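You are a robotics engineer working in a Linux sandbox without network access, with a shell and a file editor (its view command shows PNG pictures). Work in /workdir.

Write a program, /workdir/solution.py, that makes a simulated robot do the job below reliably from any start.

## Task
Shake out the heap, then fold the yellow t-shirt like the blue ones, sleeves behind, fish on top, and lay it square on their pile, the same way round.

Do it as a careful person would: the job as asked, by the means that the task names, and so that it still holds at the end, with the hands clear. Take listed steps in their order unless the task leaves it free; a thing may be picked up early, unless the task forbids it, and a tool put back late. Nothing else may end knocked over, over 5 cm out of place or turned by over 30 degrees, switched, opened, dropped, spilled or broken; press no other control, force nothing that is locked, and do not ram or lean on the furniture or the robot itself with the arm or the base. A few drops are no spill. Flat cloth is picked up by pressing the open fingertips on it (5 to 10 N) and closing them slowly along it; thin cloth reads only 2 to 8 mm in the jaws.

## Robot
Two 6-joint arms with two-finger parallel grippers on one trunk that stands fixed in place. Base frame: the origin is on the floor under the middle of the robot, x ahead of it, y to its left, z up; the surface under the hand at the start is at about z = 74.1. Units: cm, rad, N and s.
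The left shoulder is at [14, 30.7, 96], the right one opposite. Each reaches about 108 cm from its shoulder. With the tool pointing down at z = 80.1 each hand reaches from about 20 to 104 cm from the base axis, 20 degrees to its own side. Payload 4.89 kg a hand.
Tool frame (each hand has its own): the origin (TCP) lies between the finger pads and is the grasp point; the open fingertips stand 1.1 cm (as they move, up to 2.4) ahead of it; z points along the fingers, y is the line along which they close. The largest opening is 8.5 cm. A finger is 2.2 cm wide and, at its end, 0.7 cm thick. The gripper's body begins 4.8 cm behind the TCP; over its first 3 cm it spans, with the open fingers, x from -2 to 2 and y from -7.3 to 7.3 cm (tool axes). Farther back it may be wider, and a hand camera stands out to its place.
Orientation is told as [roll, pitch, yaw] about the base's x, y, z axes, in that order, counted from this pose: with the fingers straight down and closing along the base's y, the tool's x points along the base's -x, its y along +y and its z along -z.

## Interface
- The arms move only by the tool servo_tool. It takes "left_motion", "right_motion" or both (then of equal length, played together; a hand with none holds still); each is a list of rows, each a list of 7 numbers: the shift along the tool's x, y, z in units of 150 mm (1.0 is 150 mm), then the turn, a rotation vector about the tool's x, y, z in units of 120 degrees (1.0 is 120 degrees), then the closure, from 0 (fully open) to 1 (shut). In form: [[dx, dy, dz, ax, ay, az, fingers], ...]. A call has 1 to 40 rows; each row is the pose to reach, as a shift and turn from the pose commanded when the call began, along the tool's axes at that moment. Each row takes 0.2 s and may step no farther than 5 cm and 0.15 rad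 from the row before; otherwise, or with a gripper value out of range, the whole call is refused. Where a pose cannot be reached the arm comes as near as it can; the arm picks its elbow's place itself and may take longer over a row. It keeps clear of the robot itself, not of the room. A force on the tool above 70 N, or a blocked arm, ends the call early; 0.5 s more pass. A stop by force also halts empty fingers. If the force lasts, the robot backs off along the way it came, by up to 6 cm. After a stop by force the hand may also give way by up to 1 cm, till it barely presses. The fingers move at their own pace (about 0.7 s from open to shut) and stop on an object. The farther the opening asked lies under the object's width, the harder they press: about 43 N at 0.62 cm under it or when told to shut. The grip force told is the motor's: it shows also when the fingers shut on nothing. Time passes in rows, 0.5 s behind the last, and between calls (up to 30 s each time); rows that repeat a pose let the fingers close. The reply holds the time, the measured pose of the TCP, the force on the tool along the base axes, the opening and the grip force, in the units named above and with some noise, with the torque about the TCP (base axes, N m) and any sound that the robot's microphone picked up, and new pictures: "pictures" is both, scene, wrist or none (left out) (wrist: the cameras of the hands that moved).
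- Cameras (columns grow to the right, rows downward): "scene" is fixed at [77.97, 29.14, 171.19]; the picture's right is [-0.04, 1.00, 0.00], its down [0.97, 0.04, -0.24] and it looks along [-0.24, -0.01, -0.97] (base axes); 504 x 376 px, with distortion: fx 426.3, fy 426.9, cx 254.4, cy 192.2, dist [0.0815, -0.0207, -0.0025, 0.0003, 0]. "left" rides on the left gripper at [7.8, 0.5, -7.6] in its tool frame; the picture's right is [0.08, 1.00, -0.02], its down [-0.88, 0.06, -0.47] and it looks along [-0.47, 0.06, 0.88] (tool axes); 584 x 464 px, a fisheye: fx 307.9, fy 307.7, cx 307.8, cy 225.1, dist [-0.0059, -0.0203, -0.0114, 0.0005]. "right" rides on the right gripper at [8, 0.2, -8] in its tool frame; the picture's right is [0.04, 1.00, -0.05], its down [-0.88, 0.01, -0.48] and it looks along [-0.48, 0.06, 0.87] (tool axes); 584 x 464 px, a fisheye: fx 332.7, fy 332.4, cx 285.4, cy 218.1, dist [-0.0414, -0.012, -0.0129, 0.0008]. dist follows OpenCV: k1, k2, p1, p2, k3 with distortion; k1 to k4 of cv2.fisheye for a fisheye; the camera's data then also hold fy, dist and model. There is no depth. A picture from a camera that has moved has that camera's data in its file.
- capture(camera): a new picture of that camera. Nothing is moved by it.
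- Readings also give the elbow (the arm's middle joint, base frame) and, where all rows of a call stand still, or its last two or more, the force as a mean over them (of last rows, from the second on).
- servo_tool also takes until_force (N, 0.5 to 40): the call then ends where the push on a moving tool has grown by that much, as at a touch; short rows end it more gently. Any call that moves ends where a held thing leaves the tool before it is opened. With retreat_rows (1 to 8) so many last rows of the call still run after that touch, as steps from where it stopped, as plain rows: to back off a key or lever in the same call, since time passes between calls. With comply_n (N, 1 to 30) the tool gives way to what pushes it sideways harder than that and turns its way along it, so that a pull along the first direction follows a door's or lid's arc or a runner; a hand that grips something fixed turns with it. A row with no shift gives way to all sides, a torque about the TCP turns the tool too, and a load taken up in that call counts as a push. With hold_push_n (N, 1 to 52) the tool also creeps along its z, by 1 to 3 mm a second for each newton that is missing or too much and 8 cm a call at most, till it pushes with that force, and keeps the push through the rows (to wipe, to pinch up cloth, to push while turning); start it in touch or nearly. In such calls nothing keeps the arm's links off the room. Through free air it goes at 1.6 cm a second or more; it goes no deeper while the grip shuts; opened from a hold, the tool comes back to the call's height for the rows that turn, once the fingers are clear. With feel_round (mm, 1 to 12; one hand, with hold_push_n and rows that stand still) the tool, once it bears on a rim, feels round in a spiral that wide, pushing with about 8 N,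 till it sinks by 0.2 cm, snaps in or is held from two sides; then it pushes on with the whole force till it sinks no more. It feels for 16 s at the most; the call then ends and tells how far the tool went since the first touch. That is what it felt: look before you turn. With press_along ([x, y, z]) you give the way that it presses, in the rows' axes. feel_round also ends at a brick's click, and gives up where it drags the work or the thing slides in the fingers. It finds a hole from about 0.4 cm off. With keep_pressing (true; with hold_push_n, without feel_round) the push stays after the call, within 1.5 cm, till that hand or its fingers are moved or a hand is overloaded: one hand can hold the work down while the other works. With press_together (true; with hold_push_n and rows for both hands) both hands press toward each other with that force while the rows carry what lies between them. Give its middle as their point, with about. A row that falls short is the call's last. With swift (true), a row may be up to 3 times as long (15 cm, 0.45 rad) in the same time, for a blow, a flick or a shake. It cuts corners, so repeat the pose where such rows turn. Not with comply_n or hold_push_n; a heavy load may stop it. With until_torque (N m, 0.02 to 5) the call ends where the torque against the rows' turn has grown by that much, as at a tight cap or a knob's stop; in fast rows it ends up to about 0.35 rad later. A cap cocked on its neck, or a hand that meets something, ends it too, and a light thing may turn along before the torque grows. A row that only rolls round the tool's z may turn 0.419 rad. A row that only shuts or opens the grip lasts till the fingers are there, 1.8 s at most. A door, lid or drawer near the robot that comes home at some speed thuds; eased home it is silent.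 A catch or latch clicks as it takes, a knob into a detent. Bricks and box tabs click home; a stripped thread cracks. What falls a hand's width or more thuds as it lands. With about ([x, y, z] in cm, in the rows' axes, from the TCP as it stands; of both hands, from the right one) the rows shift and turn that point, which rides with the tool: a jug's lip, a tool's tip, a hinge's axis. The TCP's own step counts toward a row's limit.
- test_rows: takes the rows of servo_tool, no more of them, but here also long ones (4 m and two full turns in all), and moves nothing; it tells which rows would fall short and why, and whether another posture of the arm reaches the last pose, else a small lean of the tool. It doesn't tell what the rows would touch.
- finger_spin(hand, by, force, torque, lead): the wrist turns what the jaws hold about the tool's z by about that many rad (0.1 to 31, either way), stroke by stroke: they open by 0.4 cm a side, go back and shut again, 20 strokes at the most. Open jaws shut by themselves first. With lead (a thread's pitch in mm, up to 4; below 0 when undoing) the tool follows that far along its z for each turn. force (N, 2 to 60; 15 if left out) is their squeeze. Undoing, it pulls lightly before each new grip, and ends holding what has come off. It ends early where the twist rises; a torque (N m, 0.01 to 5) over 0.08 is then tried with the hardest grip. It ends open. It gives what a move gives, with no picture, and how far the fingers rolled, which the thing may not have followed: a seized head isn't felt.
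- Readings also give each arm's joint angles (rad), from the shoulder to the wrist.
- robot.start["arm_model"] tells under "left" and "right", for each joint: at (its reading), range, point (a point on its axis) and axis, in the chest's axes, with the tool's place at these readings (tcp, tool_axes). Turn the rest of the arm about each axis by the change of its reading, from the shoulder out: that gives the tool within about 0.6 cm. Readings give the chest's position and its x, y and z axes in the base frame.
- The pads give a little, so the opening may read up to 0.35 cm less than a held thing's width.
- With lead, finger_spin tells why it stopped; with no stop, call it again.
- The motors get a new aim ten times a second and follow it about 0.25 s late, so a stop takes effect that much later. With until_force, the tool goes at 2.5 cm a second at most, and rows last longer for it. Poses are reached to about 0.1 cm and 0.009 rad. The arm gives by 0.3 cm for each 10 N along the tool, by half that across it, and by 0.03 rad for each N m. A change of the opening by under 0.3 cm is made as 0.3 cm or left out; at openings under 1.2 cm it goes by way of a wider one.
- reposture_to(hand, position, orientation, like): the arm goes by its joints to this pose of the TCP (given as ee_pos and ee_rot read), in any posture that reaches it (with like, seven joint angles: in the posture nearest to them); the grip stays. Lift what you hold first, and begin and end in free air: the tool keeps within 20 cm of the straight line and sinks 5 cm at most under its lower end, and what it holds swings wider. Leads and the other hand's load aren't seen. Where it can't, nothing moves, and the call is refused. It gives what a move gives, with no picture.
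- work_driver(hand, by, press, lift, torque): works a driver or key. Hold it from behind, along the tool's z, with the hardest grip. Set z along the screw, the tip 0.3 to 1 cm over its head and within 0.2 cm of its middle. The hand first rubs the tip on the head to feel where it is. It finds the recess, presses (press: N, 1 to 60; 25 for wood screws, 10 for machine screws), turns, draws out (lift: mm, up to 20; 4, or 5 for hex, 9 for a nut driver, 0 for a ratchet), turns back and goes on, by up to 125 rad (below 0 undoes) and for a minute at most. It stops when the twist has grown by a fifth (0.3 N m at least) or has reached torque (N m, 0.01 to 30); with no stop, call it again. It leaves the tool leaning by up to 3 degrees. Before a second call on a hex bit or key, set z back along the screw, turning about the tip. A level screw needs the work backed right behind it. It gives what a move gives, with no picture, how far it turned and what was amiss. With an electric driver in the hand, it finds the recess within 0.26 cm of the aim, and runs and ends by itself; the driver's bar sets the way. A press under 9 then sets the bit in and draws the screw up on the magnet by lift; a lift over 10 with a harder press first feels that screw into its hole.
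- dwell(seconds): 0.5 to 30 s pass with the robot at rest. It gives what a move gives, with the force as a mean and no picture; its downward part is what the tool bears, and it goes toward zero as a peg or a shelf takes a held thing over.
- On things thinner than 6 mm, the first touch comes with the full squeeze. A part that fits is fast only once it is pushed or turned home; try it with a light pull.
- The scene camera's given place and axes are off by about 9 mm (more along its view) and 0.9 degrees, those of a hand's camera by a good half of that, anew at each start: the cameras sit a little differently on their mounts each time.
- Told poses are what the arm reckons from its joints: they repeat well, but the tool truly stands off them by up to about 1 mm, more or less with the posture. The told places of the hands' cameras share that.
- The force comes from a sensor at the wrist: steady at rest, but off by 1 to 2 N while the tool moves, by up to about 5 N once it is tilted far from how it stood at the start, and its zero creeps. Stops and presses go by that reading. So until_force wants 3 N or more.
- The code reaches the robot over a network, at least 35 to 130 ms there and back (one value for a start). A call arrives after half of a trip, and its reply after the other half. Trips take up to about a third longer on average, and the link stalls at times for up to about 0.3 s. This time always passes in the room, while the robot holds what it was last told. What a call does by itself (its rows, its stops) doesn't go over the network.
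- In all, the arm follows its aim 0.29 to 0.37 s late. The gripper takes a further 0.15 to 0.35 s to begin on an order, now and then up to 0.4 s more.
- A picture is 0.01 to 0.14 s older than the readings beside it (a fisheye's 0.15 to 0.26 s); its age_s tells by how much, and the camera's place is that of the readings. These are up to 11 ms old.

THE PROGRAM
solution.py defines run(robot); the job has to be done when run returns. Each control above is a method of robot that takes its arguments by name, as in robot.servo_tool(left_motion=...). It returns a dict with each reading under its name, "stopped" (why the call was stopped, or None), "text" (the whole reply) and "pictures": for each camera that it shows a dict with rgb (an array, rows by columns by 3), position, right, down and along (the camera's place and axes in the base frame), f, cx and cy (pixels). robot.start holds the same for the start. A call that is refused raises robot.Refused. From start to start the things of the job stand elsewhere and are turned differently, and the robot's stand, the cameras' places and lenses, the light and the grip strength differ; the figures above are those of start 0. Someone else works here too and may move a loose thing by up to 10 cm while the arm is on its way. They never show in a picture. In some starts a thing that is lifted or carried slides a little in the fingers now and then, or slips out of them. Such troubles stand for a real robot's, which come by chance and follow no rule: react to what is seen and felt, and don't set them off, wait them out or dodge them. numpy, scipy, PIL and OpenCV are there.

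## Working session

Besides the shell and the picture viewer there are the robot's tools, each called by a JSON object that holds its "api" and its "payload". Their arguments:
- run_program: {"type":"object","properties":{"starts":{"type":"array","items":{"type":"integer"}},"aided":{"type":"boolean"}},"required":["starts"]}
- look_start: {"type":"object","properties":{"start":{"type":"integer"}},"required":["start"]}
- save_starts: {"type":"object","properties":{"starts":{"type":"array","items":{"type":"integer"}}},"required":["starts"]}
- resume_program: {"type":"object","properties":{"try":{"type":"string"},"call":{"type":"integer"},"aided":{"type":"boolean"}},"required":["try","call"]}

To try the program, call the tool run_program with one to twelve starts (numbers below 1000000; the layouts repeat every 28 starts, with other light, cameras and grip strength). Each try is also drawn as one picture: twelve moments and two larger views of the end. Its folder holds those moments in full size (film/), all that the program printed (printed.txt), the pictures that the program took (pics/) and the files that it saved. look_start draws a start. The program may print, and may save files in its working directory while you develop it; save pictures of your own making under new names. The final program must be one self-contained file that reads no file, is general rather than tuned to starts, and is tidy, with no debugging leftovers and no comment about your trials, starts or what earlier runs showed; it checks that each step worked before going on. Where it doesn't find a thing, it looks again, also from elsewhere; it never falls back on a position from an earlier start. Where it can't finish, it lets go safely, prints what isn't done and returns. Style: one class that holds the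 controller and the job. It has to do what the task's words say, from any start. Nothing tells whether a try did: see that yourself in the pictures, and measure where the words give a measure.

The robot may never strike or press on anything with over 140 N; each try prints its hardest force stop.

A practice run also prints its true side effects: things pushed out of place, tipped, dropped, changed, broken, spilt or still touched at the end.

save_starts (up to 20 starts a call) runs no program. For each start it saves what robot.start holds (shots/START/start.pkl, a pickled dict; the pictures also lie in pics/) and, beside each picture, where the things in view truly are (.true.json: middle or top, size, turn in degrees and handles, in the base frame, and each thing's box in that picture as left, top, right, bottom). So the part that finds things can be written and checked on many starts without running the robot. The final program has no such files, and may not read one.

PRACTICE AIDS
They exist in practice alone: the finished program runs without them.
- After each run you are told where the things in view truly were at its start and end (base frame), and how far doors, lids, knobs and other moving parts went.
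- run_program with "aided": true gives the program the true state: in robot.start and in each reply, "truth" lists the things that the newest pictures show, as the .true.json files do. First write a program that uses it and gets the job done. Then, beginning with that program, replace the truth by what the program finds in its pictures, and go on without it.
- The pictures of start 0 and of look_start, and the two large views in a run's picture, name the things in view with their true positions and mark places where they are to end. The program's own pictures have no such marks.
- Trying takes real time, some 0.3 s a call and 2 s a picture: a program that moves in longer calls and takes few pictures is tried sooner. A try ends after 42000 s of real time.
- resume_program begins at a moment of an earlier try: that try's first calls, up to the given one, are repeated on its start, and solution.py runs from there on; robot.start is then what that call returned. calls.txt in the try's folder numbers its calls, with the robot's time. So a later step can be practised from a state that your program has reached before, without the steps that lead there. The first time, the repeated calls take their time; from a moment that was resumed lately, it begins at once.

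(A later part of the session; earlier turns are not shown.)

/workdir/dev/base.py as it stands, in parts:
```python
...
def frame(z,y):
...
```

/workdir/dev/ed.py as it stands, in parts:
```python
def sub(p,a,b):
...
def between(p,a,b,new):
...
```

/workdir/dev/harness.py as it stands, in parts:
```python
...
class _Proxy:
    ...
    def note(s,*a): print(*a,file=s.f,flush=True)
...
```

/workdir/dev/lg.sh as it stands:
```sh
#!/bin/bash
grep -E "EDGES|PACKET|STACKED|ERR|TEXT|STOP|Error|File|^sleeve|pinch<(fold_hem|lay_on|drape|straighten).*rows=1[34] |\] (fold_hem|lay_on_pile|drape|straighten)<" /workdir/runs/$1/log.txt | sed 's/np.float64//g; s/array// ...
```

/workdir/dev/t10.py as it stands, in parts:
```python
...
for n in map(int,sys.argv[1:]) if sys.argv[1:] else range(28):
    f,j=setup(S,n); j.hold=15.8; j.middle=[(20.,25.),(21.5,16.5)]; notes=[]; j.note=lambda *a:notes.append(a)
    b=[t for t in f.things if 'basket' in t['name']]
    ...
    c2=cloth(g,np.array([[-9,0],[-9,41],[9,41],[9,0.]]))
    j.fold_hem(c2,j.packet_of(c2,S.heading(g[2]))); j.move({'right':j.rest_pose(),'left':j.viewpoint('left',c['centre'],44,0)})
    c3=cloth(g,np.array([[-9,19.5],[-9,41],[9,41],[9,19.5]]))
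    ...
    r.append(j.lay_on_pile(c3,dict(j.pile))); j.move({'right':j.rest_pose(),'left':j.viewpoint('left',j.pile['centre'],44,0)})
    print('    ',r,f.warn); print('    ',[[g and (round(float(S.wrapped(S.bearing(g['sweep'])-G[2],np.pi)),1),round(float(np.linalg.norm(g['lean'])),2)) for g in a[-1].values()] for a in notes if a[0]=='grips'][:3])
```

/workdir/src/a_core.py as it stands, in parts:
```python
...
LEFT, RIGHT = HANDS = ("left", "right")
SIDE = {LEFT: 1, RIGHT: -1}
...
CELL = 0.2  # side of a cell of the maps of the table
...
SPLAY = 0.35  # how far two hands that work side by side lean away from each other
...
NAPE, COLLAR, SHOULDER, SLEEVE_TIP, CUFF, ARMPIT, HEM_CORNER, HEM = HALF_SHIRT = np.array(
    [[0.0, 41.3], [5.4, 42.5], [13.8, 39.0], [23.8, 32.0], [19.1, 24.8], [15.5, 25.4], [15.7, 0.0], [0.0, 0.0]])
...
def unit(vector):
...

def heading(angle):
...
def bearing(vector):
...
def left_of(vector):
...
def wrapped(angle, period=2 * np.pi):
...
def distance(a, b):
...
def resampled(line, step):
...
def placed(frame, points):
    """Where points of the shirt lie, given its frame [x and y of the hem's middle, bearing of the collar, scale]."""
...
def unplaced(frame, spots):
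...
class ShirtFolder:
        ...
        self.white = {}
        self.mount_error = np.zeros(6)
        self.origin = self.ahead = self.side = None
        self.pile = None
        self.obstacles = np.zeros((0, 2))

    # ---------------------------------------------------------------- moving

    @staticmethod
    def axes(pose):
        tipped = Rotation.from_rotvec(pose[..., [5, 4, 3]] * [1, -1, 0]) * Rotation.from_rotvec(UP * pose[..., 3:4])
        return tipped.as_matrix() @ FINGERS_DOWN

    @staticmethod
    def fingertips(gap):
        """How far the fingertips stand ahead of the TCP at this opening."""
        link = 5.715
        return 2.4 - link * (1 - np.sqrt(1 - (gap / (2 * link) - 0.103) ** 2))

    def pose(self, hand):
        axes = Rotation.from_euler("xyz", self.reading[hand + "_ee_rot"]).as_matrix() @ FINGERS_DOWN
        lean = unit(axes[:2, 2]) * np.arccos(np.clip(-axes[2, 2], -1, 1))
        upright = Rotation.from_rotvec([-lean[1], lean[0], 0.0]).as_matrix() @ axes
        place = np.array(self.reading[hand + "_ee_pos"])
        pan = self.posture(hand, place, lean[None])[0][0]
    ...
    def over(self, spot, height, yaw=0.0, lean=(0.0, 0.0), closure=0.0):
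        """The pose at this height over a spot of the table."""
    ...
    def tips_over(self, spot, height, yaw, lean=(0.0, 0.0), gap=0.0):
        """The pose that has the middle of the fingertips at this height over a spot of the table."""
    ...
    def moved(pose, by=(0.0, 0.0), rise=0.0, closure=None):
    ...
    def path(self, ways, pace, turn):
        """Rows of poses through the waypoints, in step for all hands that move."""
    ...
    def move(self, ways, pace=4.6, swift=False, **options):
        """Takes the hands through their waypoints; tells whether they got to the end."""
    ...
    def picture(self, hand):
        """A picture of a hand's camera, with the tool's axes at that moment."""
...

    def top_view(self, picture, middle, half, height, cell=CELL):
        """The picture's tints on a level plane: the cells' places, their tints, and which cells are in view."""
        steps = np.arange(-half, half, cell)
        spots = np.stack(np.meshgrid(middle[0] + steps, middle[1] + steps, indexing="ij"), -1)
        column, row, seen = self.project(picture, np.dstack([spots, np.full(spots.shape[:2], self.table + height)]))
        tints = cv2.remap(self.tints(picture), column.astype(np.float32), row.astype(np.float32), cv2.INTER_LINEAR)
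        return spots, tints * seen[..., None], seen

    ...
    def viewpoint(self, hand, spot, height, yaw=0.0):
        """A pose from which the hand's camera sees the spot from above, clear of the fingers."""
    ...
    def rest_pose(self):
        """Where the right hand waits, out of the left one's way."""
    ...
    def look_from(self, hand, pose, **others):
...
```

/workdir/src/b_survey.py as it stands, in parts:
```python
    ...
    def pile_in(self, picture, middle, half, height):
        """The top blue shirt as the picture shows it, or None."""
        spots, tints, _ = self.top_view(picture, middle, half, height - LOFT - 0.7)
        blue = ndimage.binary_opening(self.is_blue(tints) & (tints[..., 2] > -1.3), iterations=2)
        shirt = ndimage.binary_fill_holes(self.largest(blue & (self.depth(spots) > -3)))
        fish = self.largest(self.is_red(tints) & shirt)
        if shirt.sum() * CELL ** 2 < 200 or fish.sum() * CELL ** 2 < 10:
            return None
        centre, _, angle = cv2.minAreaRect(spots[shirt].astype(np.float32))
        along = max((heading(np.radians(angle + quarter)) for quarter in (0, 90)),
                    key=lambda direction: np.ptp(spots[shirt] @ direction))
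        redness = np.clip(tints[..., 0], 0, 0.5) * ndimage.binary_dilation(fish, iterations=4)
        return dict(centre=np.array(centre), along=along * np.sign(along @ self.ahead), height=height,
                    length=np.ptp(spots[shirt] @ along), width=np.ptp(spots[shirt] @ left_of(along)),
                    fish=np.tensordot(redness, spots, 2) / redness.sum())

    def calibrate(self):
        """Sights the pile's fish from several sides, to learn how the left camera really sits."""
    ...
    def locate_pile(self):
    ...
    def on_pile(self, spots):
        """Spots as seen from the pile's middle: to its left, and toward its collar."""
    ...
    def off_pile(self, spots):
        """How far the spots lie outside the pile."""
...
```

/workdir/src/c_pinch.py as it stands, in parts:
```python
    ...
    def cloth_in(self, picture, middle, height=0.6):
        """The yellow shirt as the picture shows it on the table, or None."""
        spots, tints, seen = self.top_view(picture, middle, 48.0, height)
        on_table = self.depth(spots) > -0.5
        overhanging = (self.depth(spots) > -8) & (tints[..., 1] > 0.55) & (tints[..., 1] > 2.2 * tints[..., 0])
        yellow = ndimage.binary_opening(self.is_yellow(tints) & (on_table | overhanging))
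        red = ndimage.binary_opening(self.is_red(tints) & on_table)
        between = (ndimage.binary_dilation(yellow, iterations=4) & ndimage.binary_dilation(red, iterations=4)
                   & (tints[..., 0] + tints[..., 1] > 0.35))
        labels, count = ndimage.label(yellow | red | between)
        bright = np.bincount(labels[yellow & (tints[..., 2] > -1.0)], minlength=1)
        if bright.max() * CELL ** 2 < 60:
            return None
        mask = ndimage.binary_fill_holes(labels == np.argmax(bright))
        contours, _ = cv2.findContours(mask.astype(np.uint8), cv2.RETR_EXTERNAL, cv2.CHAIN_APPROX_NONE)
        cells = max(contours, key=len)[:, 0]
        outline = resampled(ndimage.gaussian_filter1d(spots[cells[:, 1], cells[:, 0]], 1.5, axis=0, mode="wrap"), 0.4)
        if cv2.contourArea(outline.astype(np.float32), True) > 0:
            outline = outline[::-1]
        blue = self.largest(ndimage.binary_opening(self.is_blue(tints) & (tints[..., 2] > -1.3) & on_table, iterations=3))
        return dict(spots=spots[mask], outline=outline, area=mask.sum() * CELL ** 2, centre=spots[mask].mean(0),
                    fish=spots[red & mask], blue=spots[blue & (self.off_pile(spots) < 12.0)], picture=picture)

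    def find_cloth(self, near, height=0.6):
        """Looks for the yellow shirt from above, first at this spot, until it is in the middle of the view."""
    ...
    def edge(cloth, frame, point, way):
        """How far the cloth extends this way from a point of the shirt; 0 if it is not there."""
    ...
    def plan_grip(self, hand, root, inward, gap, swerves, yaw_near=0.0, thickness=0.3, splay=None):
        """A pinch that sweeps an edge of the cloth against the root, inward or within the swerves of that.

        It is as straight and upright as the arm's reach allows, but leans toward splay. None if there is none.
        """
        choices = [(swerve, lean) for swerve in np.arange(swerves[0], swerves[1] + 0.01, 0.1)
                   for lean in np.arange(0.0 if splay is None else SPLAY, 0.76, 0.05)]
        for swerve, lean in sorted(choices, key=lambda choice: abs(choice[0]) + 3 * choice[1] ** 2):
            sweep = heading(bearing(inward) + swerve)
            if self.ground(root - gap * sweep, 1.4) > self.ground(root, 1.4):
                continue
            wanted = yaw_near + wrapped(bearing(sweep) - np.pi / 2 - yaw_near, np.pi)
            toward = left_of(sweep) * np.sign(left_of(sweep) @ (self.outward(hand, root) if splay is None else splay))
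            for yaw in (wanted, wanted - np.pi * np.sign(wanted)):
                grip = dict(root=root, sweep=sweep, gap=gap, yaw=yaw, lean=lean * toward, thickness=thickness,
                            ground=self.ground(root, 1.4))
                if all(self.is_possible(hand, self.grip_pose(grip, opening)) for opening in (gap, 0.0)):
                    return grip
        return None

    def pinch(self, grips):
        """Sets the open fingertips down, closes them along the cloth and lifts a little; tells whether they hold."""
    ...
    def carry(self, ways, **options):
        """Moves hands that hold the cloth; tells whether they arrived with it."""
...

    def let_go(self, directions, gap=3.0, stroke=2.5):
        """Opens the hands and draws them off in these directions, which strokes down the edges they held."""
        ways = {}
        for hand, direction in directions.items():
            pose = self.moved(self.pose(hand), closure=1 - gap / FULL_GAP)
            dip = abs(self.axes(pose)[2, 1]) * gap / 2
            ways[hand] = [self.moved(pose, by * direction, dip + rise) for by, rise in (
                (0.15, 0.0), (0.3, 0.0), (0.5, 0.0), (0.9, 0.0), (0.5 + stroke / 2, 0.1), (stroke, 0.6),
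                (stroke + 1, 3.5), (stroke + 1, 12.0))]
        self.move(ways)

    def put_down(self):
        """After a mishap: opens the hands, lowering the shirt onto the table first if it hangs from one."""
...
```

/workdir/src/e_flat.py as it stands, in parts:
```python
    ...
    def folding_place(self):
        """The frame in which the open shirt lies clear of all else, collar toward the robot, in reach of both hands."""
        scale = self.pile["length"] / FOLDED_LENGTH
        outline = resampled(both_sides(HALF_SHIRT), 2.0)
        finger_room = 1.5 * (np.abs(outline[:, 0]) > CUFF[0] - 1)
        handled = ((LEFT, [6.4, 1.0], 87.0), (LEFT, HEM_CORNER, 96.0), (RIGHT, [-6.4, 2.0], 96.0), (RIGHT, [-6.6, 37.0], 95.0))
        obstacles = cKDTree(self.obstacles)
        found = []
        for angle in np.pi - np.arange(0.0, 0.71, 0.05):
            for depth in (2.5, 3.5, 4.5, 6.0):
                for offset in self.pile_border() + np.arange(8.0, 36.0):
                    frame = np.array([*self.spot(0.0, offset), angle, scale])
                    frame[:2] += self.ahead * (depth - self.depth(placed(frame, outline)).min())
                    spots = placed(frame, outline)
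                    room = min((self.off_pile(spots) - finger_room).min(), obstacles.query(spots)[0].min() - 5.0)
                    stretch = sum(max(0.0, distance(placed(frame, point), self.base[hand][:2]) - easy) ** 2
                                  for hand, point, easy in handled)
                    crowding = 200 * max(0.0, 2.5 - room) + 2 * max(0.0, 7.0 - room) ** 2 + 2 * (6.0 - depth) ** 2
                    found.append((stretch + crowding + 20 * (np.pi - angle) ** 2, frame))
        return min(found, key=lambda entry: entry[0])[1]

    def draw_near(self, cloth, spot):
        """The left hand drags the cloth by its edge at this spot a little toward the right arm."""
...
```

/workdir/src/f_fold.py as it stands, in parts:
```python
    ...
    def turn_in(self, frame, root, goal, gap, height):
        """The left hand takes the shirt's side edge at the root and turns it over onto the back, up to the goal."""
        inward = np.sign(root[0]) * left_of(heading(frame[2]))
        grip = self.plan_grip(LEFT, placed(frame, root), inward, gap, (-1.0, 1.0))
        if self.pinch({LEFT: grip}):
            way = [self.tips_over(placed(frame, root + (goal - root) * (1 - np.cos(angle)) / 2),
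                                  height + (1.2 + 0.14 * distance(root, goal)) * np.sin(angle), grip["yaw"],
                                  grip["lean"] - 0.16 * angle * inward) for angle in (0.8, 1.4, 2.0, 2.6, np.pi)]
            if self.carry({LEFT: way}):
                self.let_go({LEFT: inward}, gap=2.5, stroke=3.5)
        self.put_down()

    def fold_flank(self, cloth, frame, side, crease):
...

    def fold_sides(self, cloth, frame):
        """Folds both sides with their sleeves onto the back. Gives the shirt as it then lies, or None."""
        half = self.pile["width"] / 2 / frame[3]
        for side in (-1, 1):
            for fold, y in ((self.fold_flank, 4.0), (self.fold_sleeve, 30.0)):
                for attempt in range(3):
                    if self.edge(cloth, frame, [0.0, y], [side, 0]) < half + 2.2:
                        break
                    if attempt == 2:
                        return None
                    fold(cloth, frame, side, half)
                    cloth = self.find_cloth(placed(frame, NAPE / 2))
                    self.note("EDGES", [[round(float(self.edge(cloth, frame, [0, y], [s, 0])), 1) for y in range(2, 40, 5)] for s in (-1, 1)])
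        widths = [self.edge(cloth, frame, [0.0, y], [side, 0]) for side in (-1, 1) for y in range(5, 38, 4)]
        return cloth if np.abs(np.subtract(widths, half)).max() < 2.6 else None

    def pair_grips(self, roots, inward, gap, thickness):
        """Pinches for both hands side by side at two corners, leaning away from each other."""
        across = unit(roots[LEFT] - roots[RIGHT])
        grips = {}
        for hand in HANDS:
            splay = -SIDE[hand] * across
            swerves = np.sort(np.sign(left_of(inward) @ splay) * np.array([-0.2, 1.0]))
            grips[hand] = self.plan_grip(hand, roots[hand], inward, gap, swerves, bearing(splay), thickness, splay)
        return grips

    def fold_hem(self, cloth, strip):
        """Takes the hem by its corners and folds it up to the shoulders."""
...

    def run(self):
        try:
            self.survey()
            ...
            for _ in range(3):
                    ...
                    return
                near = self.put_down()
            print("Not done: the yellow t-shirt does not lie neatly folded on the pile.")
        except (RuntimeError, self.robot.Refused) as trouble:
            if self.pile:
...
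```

View /workdir/v/a.png

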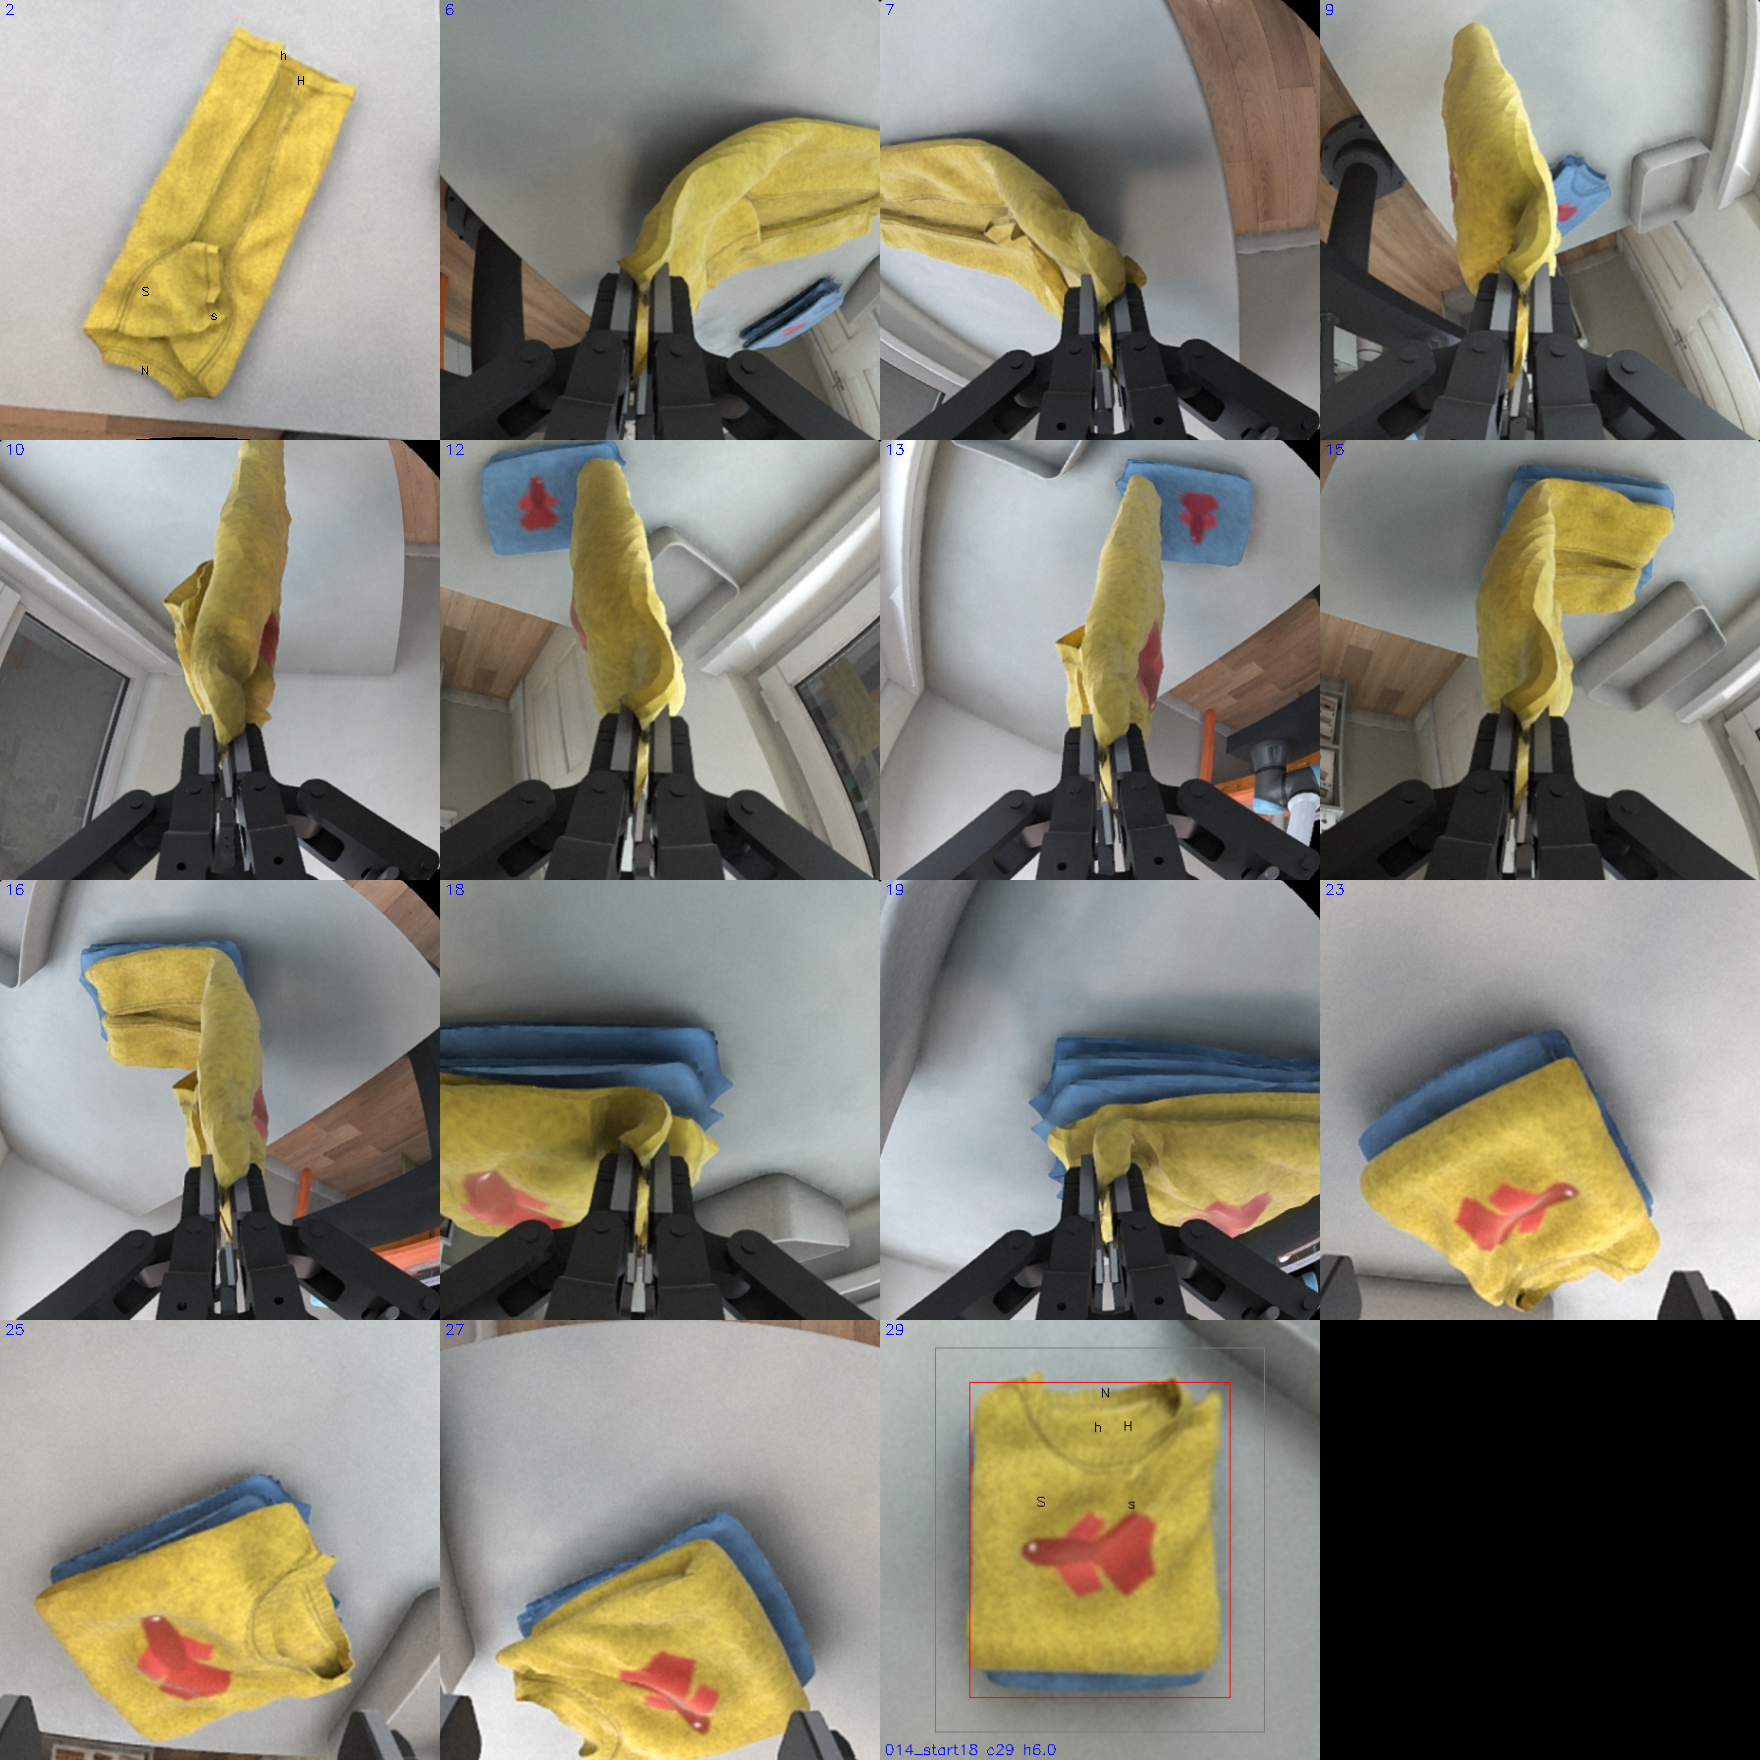

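```bash
cd /workdir && cp -r src dev/src_014 && cat > /tmp/e.py <<'E'
import sys; sys.path.insert(0,'/workdir/dev')
from ed import *
between('f_fold.py','    def pair_grips(','    def run(self):','''    def take_shoulders(self, cloth, frame):
        """Both hands take the strip by its shoulders, with the folded sides. Gives the length that hangs, or None."""
        def middle(y):
            return (self.edge(cloth, frame, [0.0, y], [1, 0]) - self.edge(cloth, frame, [0.0, y], [-1, 0])) / 2

        stations = np.arange(4.0, 38.0, 3.0)
        line = np.poly1d(np.polyfit(stations, [middle(y) for y in stations], 1))
        ends = np.percentile(unplaced(frame, cloth["spots"])[:, 1], [1.0, 99.9])
        hem, top = placed(frame, np.column_stack([line(ends), ends]))
        up, hold = unit(top - hem), self.P["hold"]
        grips = {}
        for hand in HANDS:
            splay = SIDE[hand] * left_of(up)
            grips[hand] = self.plan_grip(hand, top - hold * up - self.P["half"] * splay, -up, hold + 0.8, (-0.4, 0.4),
                                         bearing(splay), 0.6, splay)
        self.note("grips", grips)
        if not grips[RIGHT]:
            self.draw_near(cloth, top - 4.0 * up + 9.0 * left_of(up))
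        return distance(top, hem) - hold if self.pinch(grips) else None

    def follow_pile(self):
        """Corrects the pile's place if the left camera shows its fish elsewhere; tells whether it did."""
        pile = self.pile_in(self.picture(LEFT), self.pile["centre"], 30.0, self.pile["height"])
        self.note("follow", pile and (pile["fish"] - self.pile["fish"], pile["print"] / self.pile["print"]))
        if not pile or pile["print"] < 0.7 * self.pile["print"] or distance(pile["fish"], self.pile["fish"]) < 1.5:
            return False
        shift = pile["fish"] - self.pile["fish"]
        self.pile.update({key: self.pile[key] + shift for key in ("centre", "fish", "outline")})
        return True

    def drape(self, hang):
        """Lays the lower half of the held strip on the pile, and folds the upper half back over it, face up.

        The fingers tip toward the shirt's back while it hangs, which keeps the sleeves from falling open.
        """
        poses = {hand: self.pose(hand) for hand in HANDS}
        tips = {hand: (pose[:3] + self.fingertips(0.0) * self.axes(pose)[:, 2])[:2] for hand, pose in poses.items()}
        half = distance(tips[LEFT], tips[RIGHT]) / 2 + 0.25

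        def ways(origin, along, ground, stations):
            turn = wrapped(bearing(left_of(along)) - bearing(tips[LEFT] - tips[RIGHT]))
            return {hand: [self.tips_over(origin + by * along + SIDE[hand] * half * left_of(along), ground + height,
                                          poses[hand][3] + turn, tip * along - SIDE[hand] * (self.P["splay"] + 0.05) * left_of(along))
                           for by, height, tip in stations] for hand in HANDS}

        def over_pile(*stations):
            along = self.pile["along"]
            return self.carry(ways(self.pile["centre"] - length / 2 * along, along, self.pile["height"], stations))

        length = self.pile["length"]
        upper = length - self.P["hold"]
        lower = hang - upper
        lift = ((-1.0, 9.0, 0.2), (1.0, 24.0, 0.3), (10.0, hang + 8.0, 0.3))
        if not (self.carry(ways((tips[LEFT] + tips[RIGHT]) / 2, left_of(unit(tips[RIGHT] - tips[LEFT])), 0.0, lift))
                and over_pile((lower - 5.5, hang + 4.0, 0.3), (lower - 5.5, hang + 2.5, 0.3))):
            return False
        if self.follow_pile() and not over_pile((lower - 5.5, hang + 2.5, 0.3)):
            return False
        if not over_pile((lower - 6.5, hang, 0.3), (lower - 15.0, hang - 6.0, 0.3), (-5.2, upper + 6.5, 0.3),
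                         (-5.2, upper + 4.5, 0.3), (-1.2, upper - 0.5, 0.2), (0.37 * upper, 0.53 * upper, 0.1),
                         (upper - 3.5, 4.0, 0.0), (upper + 1.0, 2.0, 0.0)):
            return False
        self.let_go(dict.fromkeys(HANDS, self.pile["along"]), stroke=5.5, sink=self.P["sink"])
        return True

    def lies_square(self):
        """Whether the yellow shirt covers the pile edge to edge, with its fish where the blue one's is."""
        cloth = self.find_cloth(self.pile["centre"], self.pile["height"] + 1.6)
        outline, rim = cloth["outline"], self.pile["outline"]
        beyond = self.off_pile(outline).max()
        short = np.percentile(cKDTree(outline).query(rim)[0], 97)
        sizes = np.ptp(self.on_pile(outline), axis=0) - np.ptp(self.on_pile(rim), axis=0)
        bare = cKDTree(outline).query(cloth["blue"])[0].max(initial=0.0)
        self.note("STACKED", dict(beyond=beyond, short=short, sizes=sizes, bare=bare, fish=len(cloth["fish"]) / self.pile["print"], off=cloth["fish"].mean(0) - self.pile["fish"]), self.robot.truth)
        return (len(cloth["fish"]) > 0.7 * self.pile["print"] and distance(cloth["fish"].mean(0), self.pile["fish"]) < 3.5
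                and beyond < 1.6 and short < 2.3 and np.abs(sizes).max() < 2.0 and bare < 4.0)

    def fold_and_stack(self, cloth, frame):
        """Tells whether the open shirt has come to lie folded and square on the pile."""
        self.fold_sides(cloth, frame)
        for _ in range(3):
            self.locate_pile()
            cloth = self.find_cloth(placed(frame, NAPE / 2), 1.0)
            if not self.is_strip(cloth, frame):
                break
            hang = self.take_shoulders(cloth, frame)
            if hang:
                return self.drape(hang) and self.lies_square()
            self.put_down()
        return False

''')
between('f_fold.py','    def fold_sides(','    def take_shoulders(','''    def fold_sides(self, cloth, frame):
        """Folds both sides with their sleeves onto the back, which leaves a strip as wide as the pile."""
        half = self.pile["width"] / 2 / frame[3]
        for side in (-1, 1):
            for fold, y in ((self.fold_flank, 4.0), (self.fold_sleeve, 30.0)):
                for attempt in range(3):
                    if self.edge(cloth, frame, [0.0, y], [side, 0]) < half + 2.2:
                        break
                    if attempt == 2:
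                        return
                    fold(cloth, frame, side, half)
                    cloth = self.find_cloth(placed(frame, NAPE / 2))
                    self.note("EDGES", [[round(float(self.edge(cloth, frame, [0, y], [s, 0])), 1) for y in range(2, 40, 5)] for s in (-1, 1)])

    def is_strip(self, cloth, frame):
        widths = [frame[3] * sum(self.edge(cloth, frame, [0.0, y], [side, 0]) for side in (-1, 1)) for y in range(5, 38, 4)]
        return self.pile["width"] - 4.0 < min(widths) and max(widths) < self.pile["width"] + 2.2

''')
sub('f_fold.py','''                near = self.put_down()
            print("Not''','''                self.put_down()
            print("Not''')
sub('c_pinch.py','''        contours, _ = cv2.findContours(mask.astype(np.uint8), cv2.RETR_EXTERNAL, cv2.CHAIN_APPROX_NONE)
        cells = max(contours, key=len)[:, 0]
        outline = resampled(ndimage.gaussian_filter1d(spots[cells[:, 1], cells[:, 0]], 1.5, axis=0, mode="wrap"), 0.4)
        if cv2.contourArea(outline.astype(np.float32), True) > 0:
            outline = outline[::-1]
''','')
sub('c_pinch.py','''dict(spots=spots[mask], outline=outline, area=mask.sum() * CELL ** 2, centre=spots[mask].mean(0),
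                    fish=spots[red & mask], blue=spots[blue & (self.off_pile(spots) < 12.0)], picture=picture)''','''dict(spots=spots[mask], outline=self.outline_of(mask, spots), area=mask.sum() * CELL ** 2,
                    centre=spots[mask].mean(0), fish=spots[red & mask],
                    blue=spots[blue & (self.off_pile(spots) < 12.0)], picture=picture)''')
sub('a_core.py','''    def top_view(''','''    @staticmethod
    def outline_of(mask, spots):
        """The clockwise edge of a patch of cells."""
        contours, _ = cv2.findContours(mask.astype(np.uint8), cv2.RETR_EXTERNAL, cv2.CHAIN_APPROX_NONE)
        cells = max(contours, key=len)[:, 0]
        outline = resampled(ndimage.gaussian_filter1d(spots[cells[:, 1], cells[:, 0]], 1.5, axis=0, mode="wrap"), 0.4)
        return outline[::-1] if cv2.contourArea(outline.astype(np.float32), True) > 0 else outline

    def top_view(''')
sub('b_survey.py','''                    fish=np.tensordot(redness, spots, 2) / redness.sum())

    def calibrate''','''                    fish=np.tensordot(redness, spots, 2) / redness.sum(), print=fish.sum(),
                    outline=self.outline_of(shirt, spots))

    def calibrate''')
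sub('c_pinch.py','def let_go(self, directions, gap=3.0, stroke=2.5):','def let_go(self, directions, gap=3.0, stroke=2.5, sink=0.0):')
sub('c_pinch.py','(0.5 + stroke / 2, 0.1), (stroke, 0.6),','(0.5 + stroke / 2, 0.1 - sink), (stroke, 0.6 - 1.6 * sink),')
sub('c_pinch.py','0.0 if splay is None else SPLAY','0.0 if splay is None else self.P["splay"]')
sub('e_flat.py','''        handled = ((LEFT, [6.4, 1.0], 87.0), (LEFT, HEM_CORNER, 96.0), (RIGHT, [-6.4, 2.0], 96.0), (RIGHT, [-6.6, 37.0], 95.0))
''','''        handled = ((LEFT, [13.7, 7.0], 88.0), (RIGHT, [-14.0, -6.0], 98.0), (RIGHT, [-6.0, 37.0], 95.0))
''')
sub('e_flat.py','for depth in (2.5, 3.5, 4.5, 6.0):','for depth in (2.5, 3.5, 4.5, 6.0, 8.0, 10.0):')
sub('e_flat.py','''                    crowding = 200 * max(0.0, 2.5 - room) + 2 * max(0.0, 7.0 - room) ** 2 + 2 * (6.0 - depth) ** 2
''','''                    wrist_room = distance(placed(frame, [-10.0, 38.0]), self.base[LEFT][:2])
                    crowding = 200 * max(0.0, 2.5 - room) + 2 * np.square(
                        np.maximum([7.0 - room, 6.0 - depth, 46.0 - wrist_room], 0.0)).sum()
''')
between('/workdir/dev/t10.py',"    j.fold_hem(","    print('    ',r,f.warn)","    hang=j.take_shoulders(c2,g); r.append(hang and j.drape(hang)); j.move({'right':j.rest_pose(),'left':j.viewpoint('left',j.pile['centre'],44,0)})\n")
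sub('/workdir/dev/t10.py',"j.hold=15.8;","j.follow_pile=lambda:False;")
E
python3 /tmp/e.py; cat > dev/x3.py <<'E'
_CAP=5400
ShirtFolder.P=dict(fy=7.0,fy2=7.0,fc=1.1,sc=0.2,sa=0.58,hold=5.4,half=5.4,splay=0.45,sink=0.6)
class Dev(ShirtFolder):
    def __init__(s,r):
        super().__init__(r); import zlib; k=zlib.crc32(r.start['pictures']['left']['rgb'].tobytes())
        s.P=dict(s.P,**(dict(hold=5.0,half=6.3,splay=.35) if k%2 else {}),sink=(0.0,0.6)[k//2%2])
    def inspect(s,c,z=0):
        for yaw in (-1.5,1.5):
            y=bearing(s.pile['along'])+yaw; s.look_from(LEFT,s.over(c-14*heading(y),z+13,y,0.85*heading(y)))
        s.move({LEFT:s.moved(s.pose(LEFT),rise=15)})
    def lies_square(s):
        r=super().lies_square(); s.note('ERR',r); s.inspect(s.pile['centre'],4); return r
    def dev(s):
        s.note('VARIANT',s.P['half'],s.P['sink']); s.run()
E
dev/mk.sh dev/x3.py; (python3 dev/t10.py $(seq 0 13) > /tmp/t10a.txt 2>&1 &) ; python3 dev/t10.py $(seq 14 27) > /tmp/t10b.txt 2>&1; sleep 5; cat /tmp/t10a.txt /tmp/t10b.txt | paste - - - | cut -c1-520
```

```text
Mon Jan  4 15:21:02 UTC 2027
0 vm 56 ahead 0.01 along 0.00 goal [88.53 32.9   2.69  1.  ] off 4.2 depth 4..52 0.2s	     [[-8.0], True] []	     [[(0.0, 0.0), (0.0, 0.0)], [(0.0, 0.45), (0.0, 0.45)]]
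1 vm 56 ahead -0.04 along -0.19 goal [90.65 25.3   2.64  1.  ] off 8.0 depth 8..56 0.2s	     [[-8.0], True] []	     [[(0.0, 0.0), (0.0, 0.0)], [(-0.0, 0.45), (-0.0, 0.45)]]
2 vm 44 ahead -0.20 along -0.42 goal [94.8  12.21  2.79  1.  ] off 8.3 depth 6..51 0.2s	     [[-8.0], True] []	     [[(0.0, 0.0), (0.0, 0.0)], [(0.0, 0.45), (0.0, 0.45)]]
3 vm 61 ahead 0.08 along -0.31 goal [88.53 33.47  2.64  1.  ] off 5.5 depth 8..57 0.2s	     [[-8.0], True] []	     [[(0.0, 0.0), (0.0, 0.05)], [(0.0, 0.45), (0.0, 0.45)]]
4 vm 46 ahead 0.05 along 0.03 goal [89.05 27.85  2.64  1.  ] off 6.1 depth 6..55 0.2s	     [[-8.0], True] []	     [[(0.0, 0.0), (0.0, 0.0)], [(-0.0, 0.45), (-0.0, 0.45)]]
5 vm 58 ahead 0.13 along 0.26 goal [88.45 36.03  2.74  1.  ] off 2.6 depth 10..58 0.2s	     [[-8.0], True] []	     [[(0.0, 0.0), (0.0, 0.0)], [(-0.0, 0.45), (-0.0, 0.45)]]
6 vm 60 ahead -0.06 along -0.26 goal [91.73 26.22  2.59  1.  ] off 6.1 depth 6..54 0.2s	     [[-8.0], True] [('<module>', {'left jump': 0.46})]	     [[(0.0, 0.0), (0.0, 0.0)], [(0.0, 0.45), (0.0, 0.45)]]
7 vm 52 ahead -0.17 along -0.33 goal [95.31 15.95  2.69  1.  ] off 8.6 depth 6..53 0.2s	     [[-8.0], True] []	     [[(0.0, 0.0), (0.0, 0.0)], [(0.0, 0.45), (0.0, 0.45)]]
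8 vm 55 ahead -0.05 along 0.24 goal [91.93 25.42  2.64  1.  ] off 6.4 depth 6..54 0.2s	     [[-8.0], True] []	     [[(0.0, 0.0), (0.0, 0.0)], [(0.0, 0.45), (0.0, 0.45)]]
9 vm 48 ahead -0.10 along 0.35 goal [92.06 17.49  2.84  1.  ] off 6.8 depth 6..52 0.2s	     [[-8.0], True] []	     [[(0.0, 0.0), (0.0, 0.0)], [(0.0, 0.45), (0.0, 0.45)]]
10 vm 67 ahead -0.26 along -0.65 goal [94.14 20.32  2.54  1.  ] off 7.3 depth 4..52 0.2s	     [[-8.0], True] []	     [[(0.0, 0.0), (0.0, 0.0)], [(0.0, 0.45), (0.0, 0.45)]]
11 vm 52 ahead 0.14 along -0.37 goal [89.03 30.49  2.64  1.  ] off 6.0 depth 10..59 0.2s	     [[-8.0], True] []	     [[(0.0, 0.0), (0.0, 0.0)], [(-0.0, 0.45), (-0.0, 0.45)]]
12 vm 63 ahead 0.02 along -0.38 goal [87.48 31.05  2.59  1.  ] off 6.2 depth 6..55 0.2s	     [[-8.0], True] []	     [[(0.0, 0.0), (0.0, 0.05)], [(0.0, 0.45), (0.0, 0.45)]]
13 vm 59 ahead -0.15 along -0.54 goal [95.88 20.57  2.59  1.  ] off 7.8 depth 3..51 0.2s	     [[-8.0], True] []	     [[(0.0, 0.0), (0.0, 0.0)], [(0.0, 0.45), (0.0, 0.45)]]
14 vm 54 ahead 0.11 along -0.03 goal [88.15 31.73  2.69  1.  ] off 5.9 depth 10..59 0.2s	     [[-8.0], True] []	     [[(0.0, 0.0), (0.0, 0.0)], [(0.0, 0.45), (0.0, 0.45)]]
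15 vm 41 ahead 0.18 along -0.07 goal [86.74 24.45  2.74  1.  ] off 7.0 depth 10..59 0.2s	     [[-8.0], True] []	     [[(0.0, 0.0), (0.0, 0.0)], [(-0.0, 0.45), (-0.0, 0.45)]]
16 vm 55 ahead -0.17 along -0.38 goal [93.23 18.45  2.69  1.  ] off 8.4 depth 6..53 0.2s	     [[-8.0], True] []	     [[(0.0, 0.0), (0.0, 0.0)], [(-0.0, 0.45), (-0.0, 0.45)]]
17 vm 45 ahead 0.14 along -0.33 goal [89.61 25.98  2.69  1.  ] off 6.7 depth 10..59 0.2s	     [[-8.0], True] []	     [[(0.0, 0.0), (0.0, 0.0)], [(-0.0, 0.45), (-0.0, 0.45)]]
18 vm 60 ahead -0.09 along 0.49 goal [94.   28.02  2.64  1.  ] off 4.5 depth 4..52 0.2s	     [[-8.0], True] []	     [[(0.0, 0.0), (0.0, 0.0)], [(0.0, 0.45), (0.0, 0.45)]]
19 vm 68 ahead -0.15 along -0.14 goal [91.15 29.    2.59  1.  ] off 4.9 depth 4..52 0.2s	     [[-8.0], True] []	     [[(0.0, 0.0), (0.0, 0.0)], [(0.0, 0.45), (0.0, 0.45)]]
20 vm 65 ahead 0.04 along -0.33 goal [87.86 34.7   2.59  1.  ] off 4.7 depth 10..59 0.2s	     [[-8.0], True] []	     [[(0.0, 0.0), (0.0, 0.15)], [(0.0, 0.45), (0.0, 0.55)]]
21 vm 69 ahead -0.06 along -0.45 goal [88.91 31.49  2.54  1.  ] off 5.3 depth 3..52 0.2s	     [[-8.0], True] []	     [[(0.0, 0.0), (0.0, 0.15)], [(-0.0, 0.45), (0.1, 0.5)]]
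22 vm 54 ahead -0.25 along -0.31 goal [95.57 15.93  2.69  1.  ] off 8.6 depth 6..52 0.2s	     [[-8.0], True] []	     [[(0.0, 0.0), (0.0, 0.0)], [(0.0, 0.45), (0.0, 0.45)]]
23 vm 45 ahead 0.02 along 0.05 goal [91.62 23.92  2.69  1.  ] off 6.6 depth 6..54 0.2s	     [[-8.0], True] []	     [[(0.0, 0.0), (0.0, 0.0)], [(0.0, 0.45), (0.0, 0.45)]]
24 vm 54 ahead 0.08 along -0.10 goal [89.13 29.02  2.64  1.  ] off 5.7 depth 10..59 0.2s	     [[-8.0], True] []	     [[(0.0, 0.0), (0.0, 0.0)], [(0.0, 0.45), (0.0, 0.45)]]
25 vm 43 ahead 0.19 along -0.37 goal [87.9  25.57  2.69  1.  ] off 7.6 depth 10..59 0.2s	     [[-8.0], True] []	     [[(0.0, 0.0), (0.0, 0.0)], [(-0.0, 0.45), (-0.0, 0.45)]]
26 vm 60 ahead 0.06 along 0.19 goal [89.48 35.32  2.69  1.  ] off 2.4 depth 8..56 0.2s	     [[-8.0], True] []	     [[(0.0, 0.0), (0.0, 0.05)], [(-0.0, 0.45), (-0.0, 0.45)]]
27 vm 58 ahead 0.19 along -0.37 goal [82.81 40.18  2.69  1.  ] off 7.7 depth 10..59 0.2s	     [[-8.0], True] [('pinch<lay_by_shoulders', {'shoulder': 5.1}), ('pinch<lay_by_shoulders', {'shoulder': 5.4}), ('let_go<lay_by_shoulders', {'shoulder': 5.0}), ('pinch<take_shoulders', {'shoulder': 5.7}), ('pinch<take_shoulders', {'shoulder': 5.8}), ('drape<<module>', {'shoulder': 3.5})]	     [[(0.0, 0.0), (0.0, 0.1)], [(-0.0, 0.45), (-0.0, 0.5)]]
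```

```bash
cd /workdir && ls && ls src dev runs && wc -l src/*.py && cat dev/x3.py && cat dev/mk.sh && cat dev/harness.py
```

```text
__pycache__
dev
pics
runs
shots
solution.py
src
start0
v
dev:
base.py
cam.py
e1.py
e2.py
e3.py
e4.py
ed.py
edges.pkl
fake.py
fin.py
harness.py
lay.py
lg.sh
m.py
mk.sh
o2.py
off.py
ov.py
reach.py
show.py
src_008
src_010
src_014
story.py
t1.py
t10.py
t11.py
t12.py
t2.py
t3.py
t4.py
t5.py
t6.py
t7.py
t8.py
t9.py
v.py
w.py
x0.py
x1.py
x2.py
x3.py
x4.py
x5.py

runs:
003_start0
004_start0
005_start0
005_start2
005_start3
005_start4
006_start0
006_start1
006_start10
006_start11
006_start2
006_start3
006_start4
006_start5
006_start6
006_start7
006_start8
006_start9
007_start9
008_start0
008_start10
008_start12
008_start15
008_start18
008_start2
008_start21
008_start27
008_start3
008_start4
008_start6
008_start8
009_start8
010_start0
010_start13
010_start15
010_start18
010_start19
010_start2
010_start21
010_start26
010_start3
010_start5
010_start6
010_start9
011_start18
012_start18
013_start18
014_start18

src:
a_core.py
b_survey.py
c_pinch.py
d_air.py
e_flat.py
f_fold.py
z_run.py
  292 src/a_core.py
  155 src/b_survey.py
  184 src/c_pinch.py
  191 src/d_air.py
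  102 src/e_flat.py
  151 src/f_fold.py
    4 src/z_run.py
 1079 total
_CAP=5400
ShirtFolder.P=dict(fy=7.0,fy2=7.0,fc=1.1,sc=0.2,sa=0.58,hold=5.4,half=5.4,splay=0.45,sink=0.6)
class Dev(ShirtFolder):
    def __init__(s,r):
        super().__init__(r); import zlib; k=zlib.crc32(r.start['pictures']['left']['rgb'].tobytes())
        s.P=dict(s.P,**(dict(hold=5.0,half=6.3,splay=.35) if k%2 else {}),sink=(0.0,0.6)[k//2%2])
    def inspect(s,c,z=0):
        for yaw in (-1.5,1.5):
            y=bearing(s.pile['along'])+yaw; s.look_from(LEFT,s.over(c-14*heading(y),z+13,y,0.85*heading(y)))
        s.move({LEFT:s.moved(s.pose(LEFT),rise=15)})
    def lies_square(s):
        r=super().lies_square(); s.note('ERR',r); s.inspect(s.pile['centre'],4); return r
    def dev(s):
        s.note('VARIANT',s.P['half'],s.P['sink']); s.run()
#!/bin/bash
# mk.sh dev/xN.py [run call]
cd /workdir; cat src/[a-y]_*.py dev/harness.py $1 > solution.py
if [ -n "$2" ]; then python3 -c "
import pickle,base64
print('_STATE=',base64.b64encode(pickle.dumps(pickle.load(open('runs/$2/states.pkl','rb'))[$3])))" >> solution.py; fi
python3 -m py_compile solution.py; date


# ================= development harness =================
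import time as _time, pickle as _pickle, traceback as _tb
class _Proxy:
    def __init__(s,robot):
        s.r=robot; s.start=robot.start; s.Refused=robot.Refused; s.n=0; s.t0=_time.time(); s.f=open('log.txt','w'); s.truth=None; s.pics=0; s.job=None; s.blue=None; s.states={}; s.take(robot.start)
    def note(s,*a): print(*a,file=s.f,flush=True)
    def take(s,rep):
        s.truth=None
        for t in rep.get('truth') or []:
            if 'yellow' in t['name']: s.truth=t
            elif 'blue' in t['name'] and (s.blue is None or t['centre'][2]>s.blue['centre'][2]-.5): s.blue=t
    def __getattr__(s,name):
        fn=getattr(s.r,name)
        def call(**kw):
            who='<'.join([f.name for f in _tb.extract_stack()[::-1] if f.name not in('call','move','carry','picture','look_from')][:2])
            if _time.time()-s.t0>globals().get('_CAP',4200): raise TimeoutError('cap')
            rep=fn(**kw); s.n+=1
            if name=='capture':
                s.take(rep); s.pics+=1; t=s.truth
                s.note(f"[{s.n}] pic#{s.pics} {kw['camera']} {who}",t and (t['own_corners'],t['neck'],t['lies_open']))
            elif 'left_ee_pos' in rep:
                s.note(f"[{s.n}] {who} rows={max([len(v) for v in kw.values() if isinstance(v,list)]+[0])} t={rep['time']} real={_time.time()-s.t0:.0f}",*[f"| {h[0]} {np.round(rep[h+'_ee_pos'],1).tolist()} Fz {rep[h+'_ft_force'][2]} gap {rep[h+'_finger_gap']}" for h in HANDS if h+'_motion' in kw],'STOP '+rep['stopped'] if rep['stopped'] else '')
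                extra=[l for l in rep['text'].split('\n') if not l.startswith(('time','left_','right_','chest','left joints','right joints','stopped','stops so','pictures','truth'))]
                if extra: s.note('    TEXT',extra)
            if s.job is not None:
                s.states[s.n]=_pickle.loads(_pickle.dumps(dict({k:v for k,v in s.job.__dict__.items() if k not in('robot','reading','note')},_truth=s.truth,_blue=s.blue,_pic=s.pics if name=='capture' else None,_reading={k:v for k,v in s.job.reading.items() if k!='pictures'})))
            return rep
        return call
def run(robot):
    p=_Proxy(robot)
    if '_STATE' in globals():
        import base64; job=Dev.__new__(Dev); job.__dict__.update({k:v for k,v in _pickle.loads(base64.b64decode(_STATE)).items() if k[0]!='_'}); job.robot=p; job.reading=robot.start
    else: job=Dev(p)
    job.note=p.note; p.job=job
    try: job.dev()
    except Exception: p.note(_tb.format_exc()); print('EXC',_tb.format_exc()[-200:])
    _pickle.dump(p.states,open('states.pkl','wb'))
```

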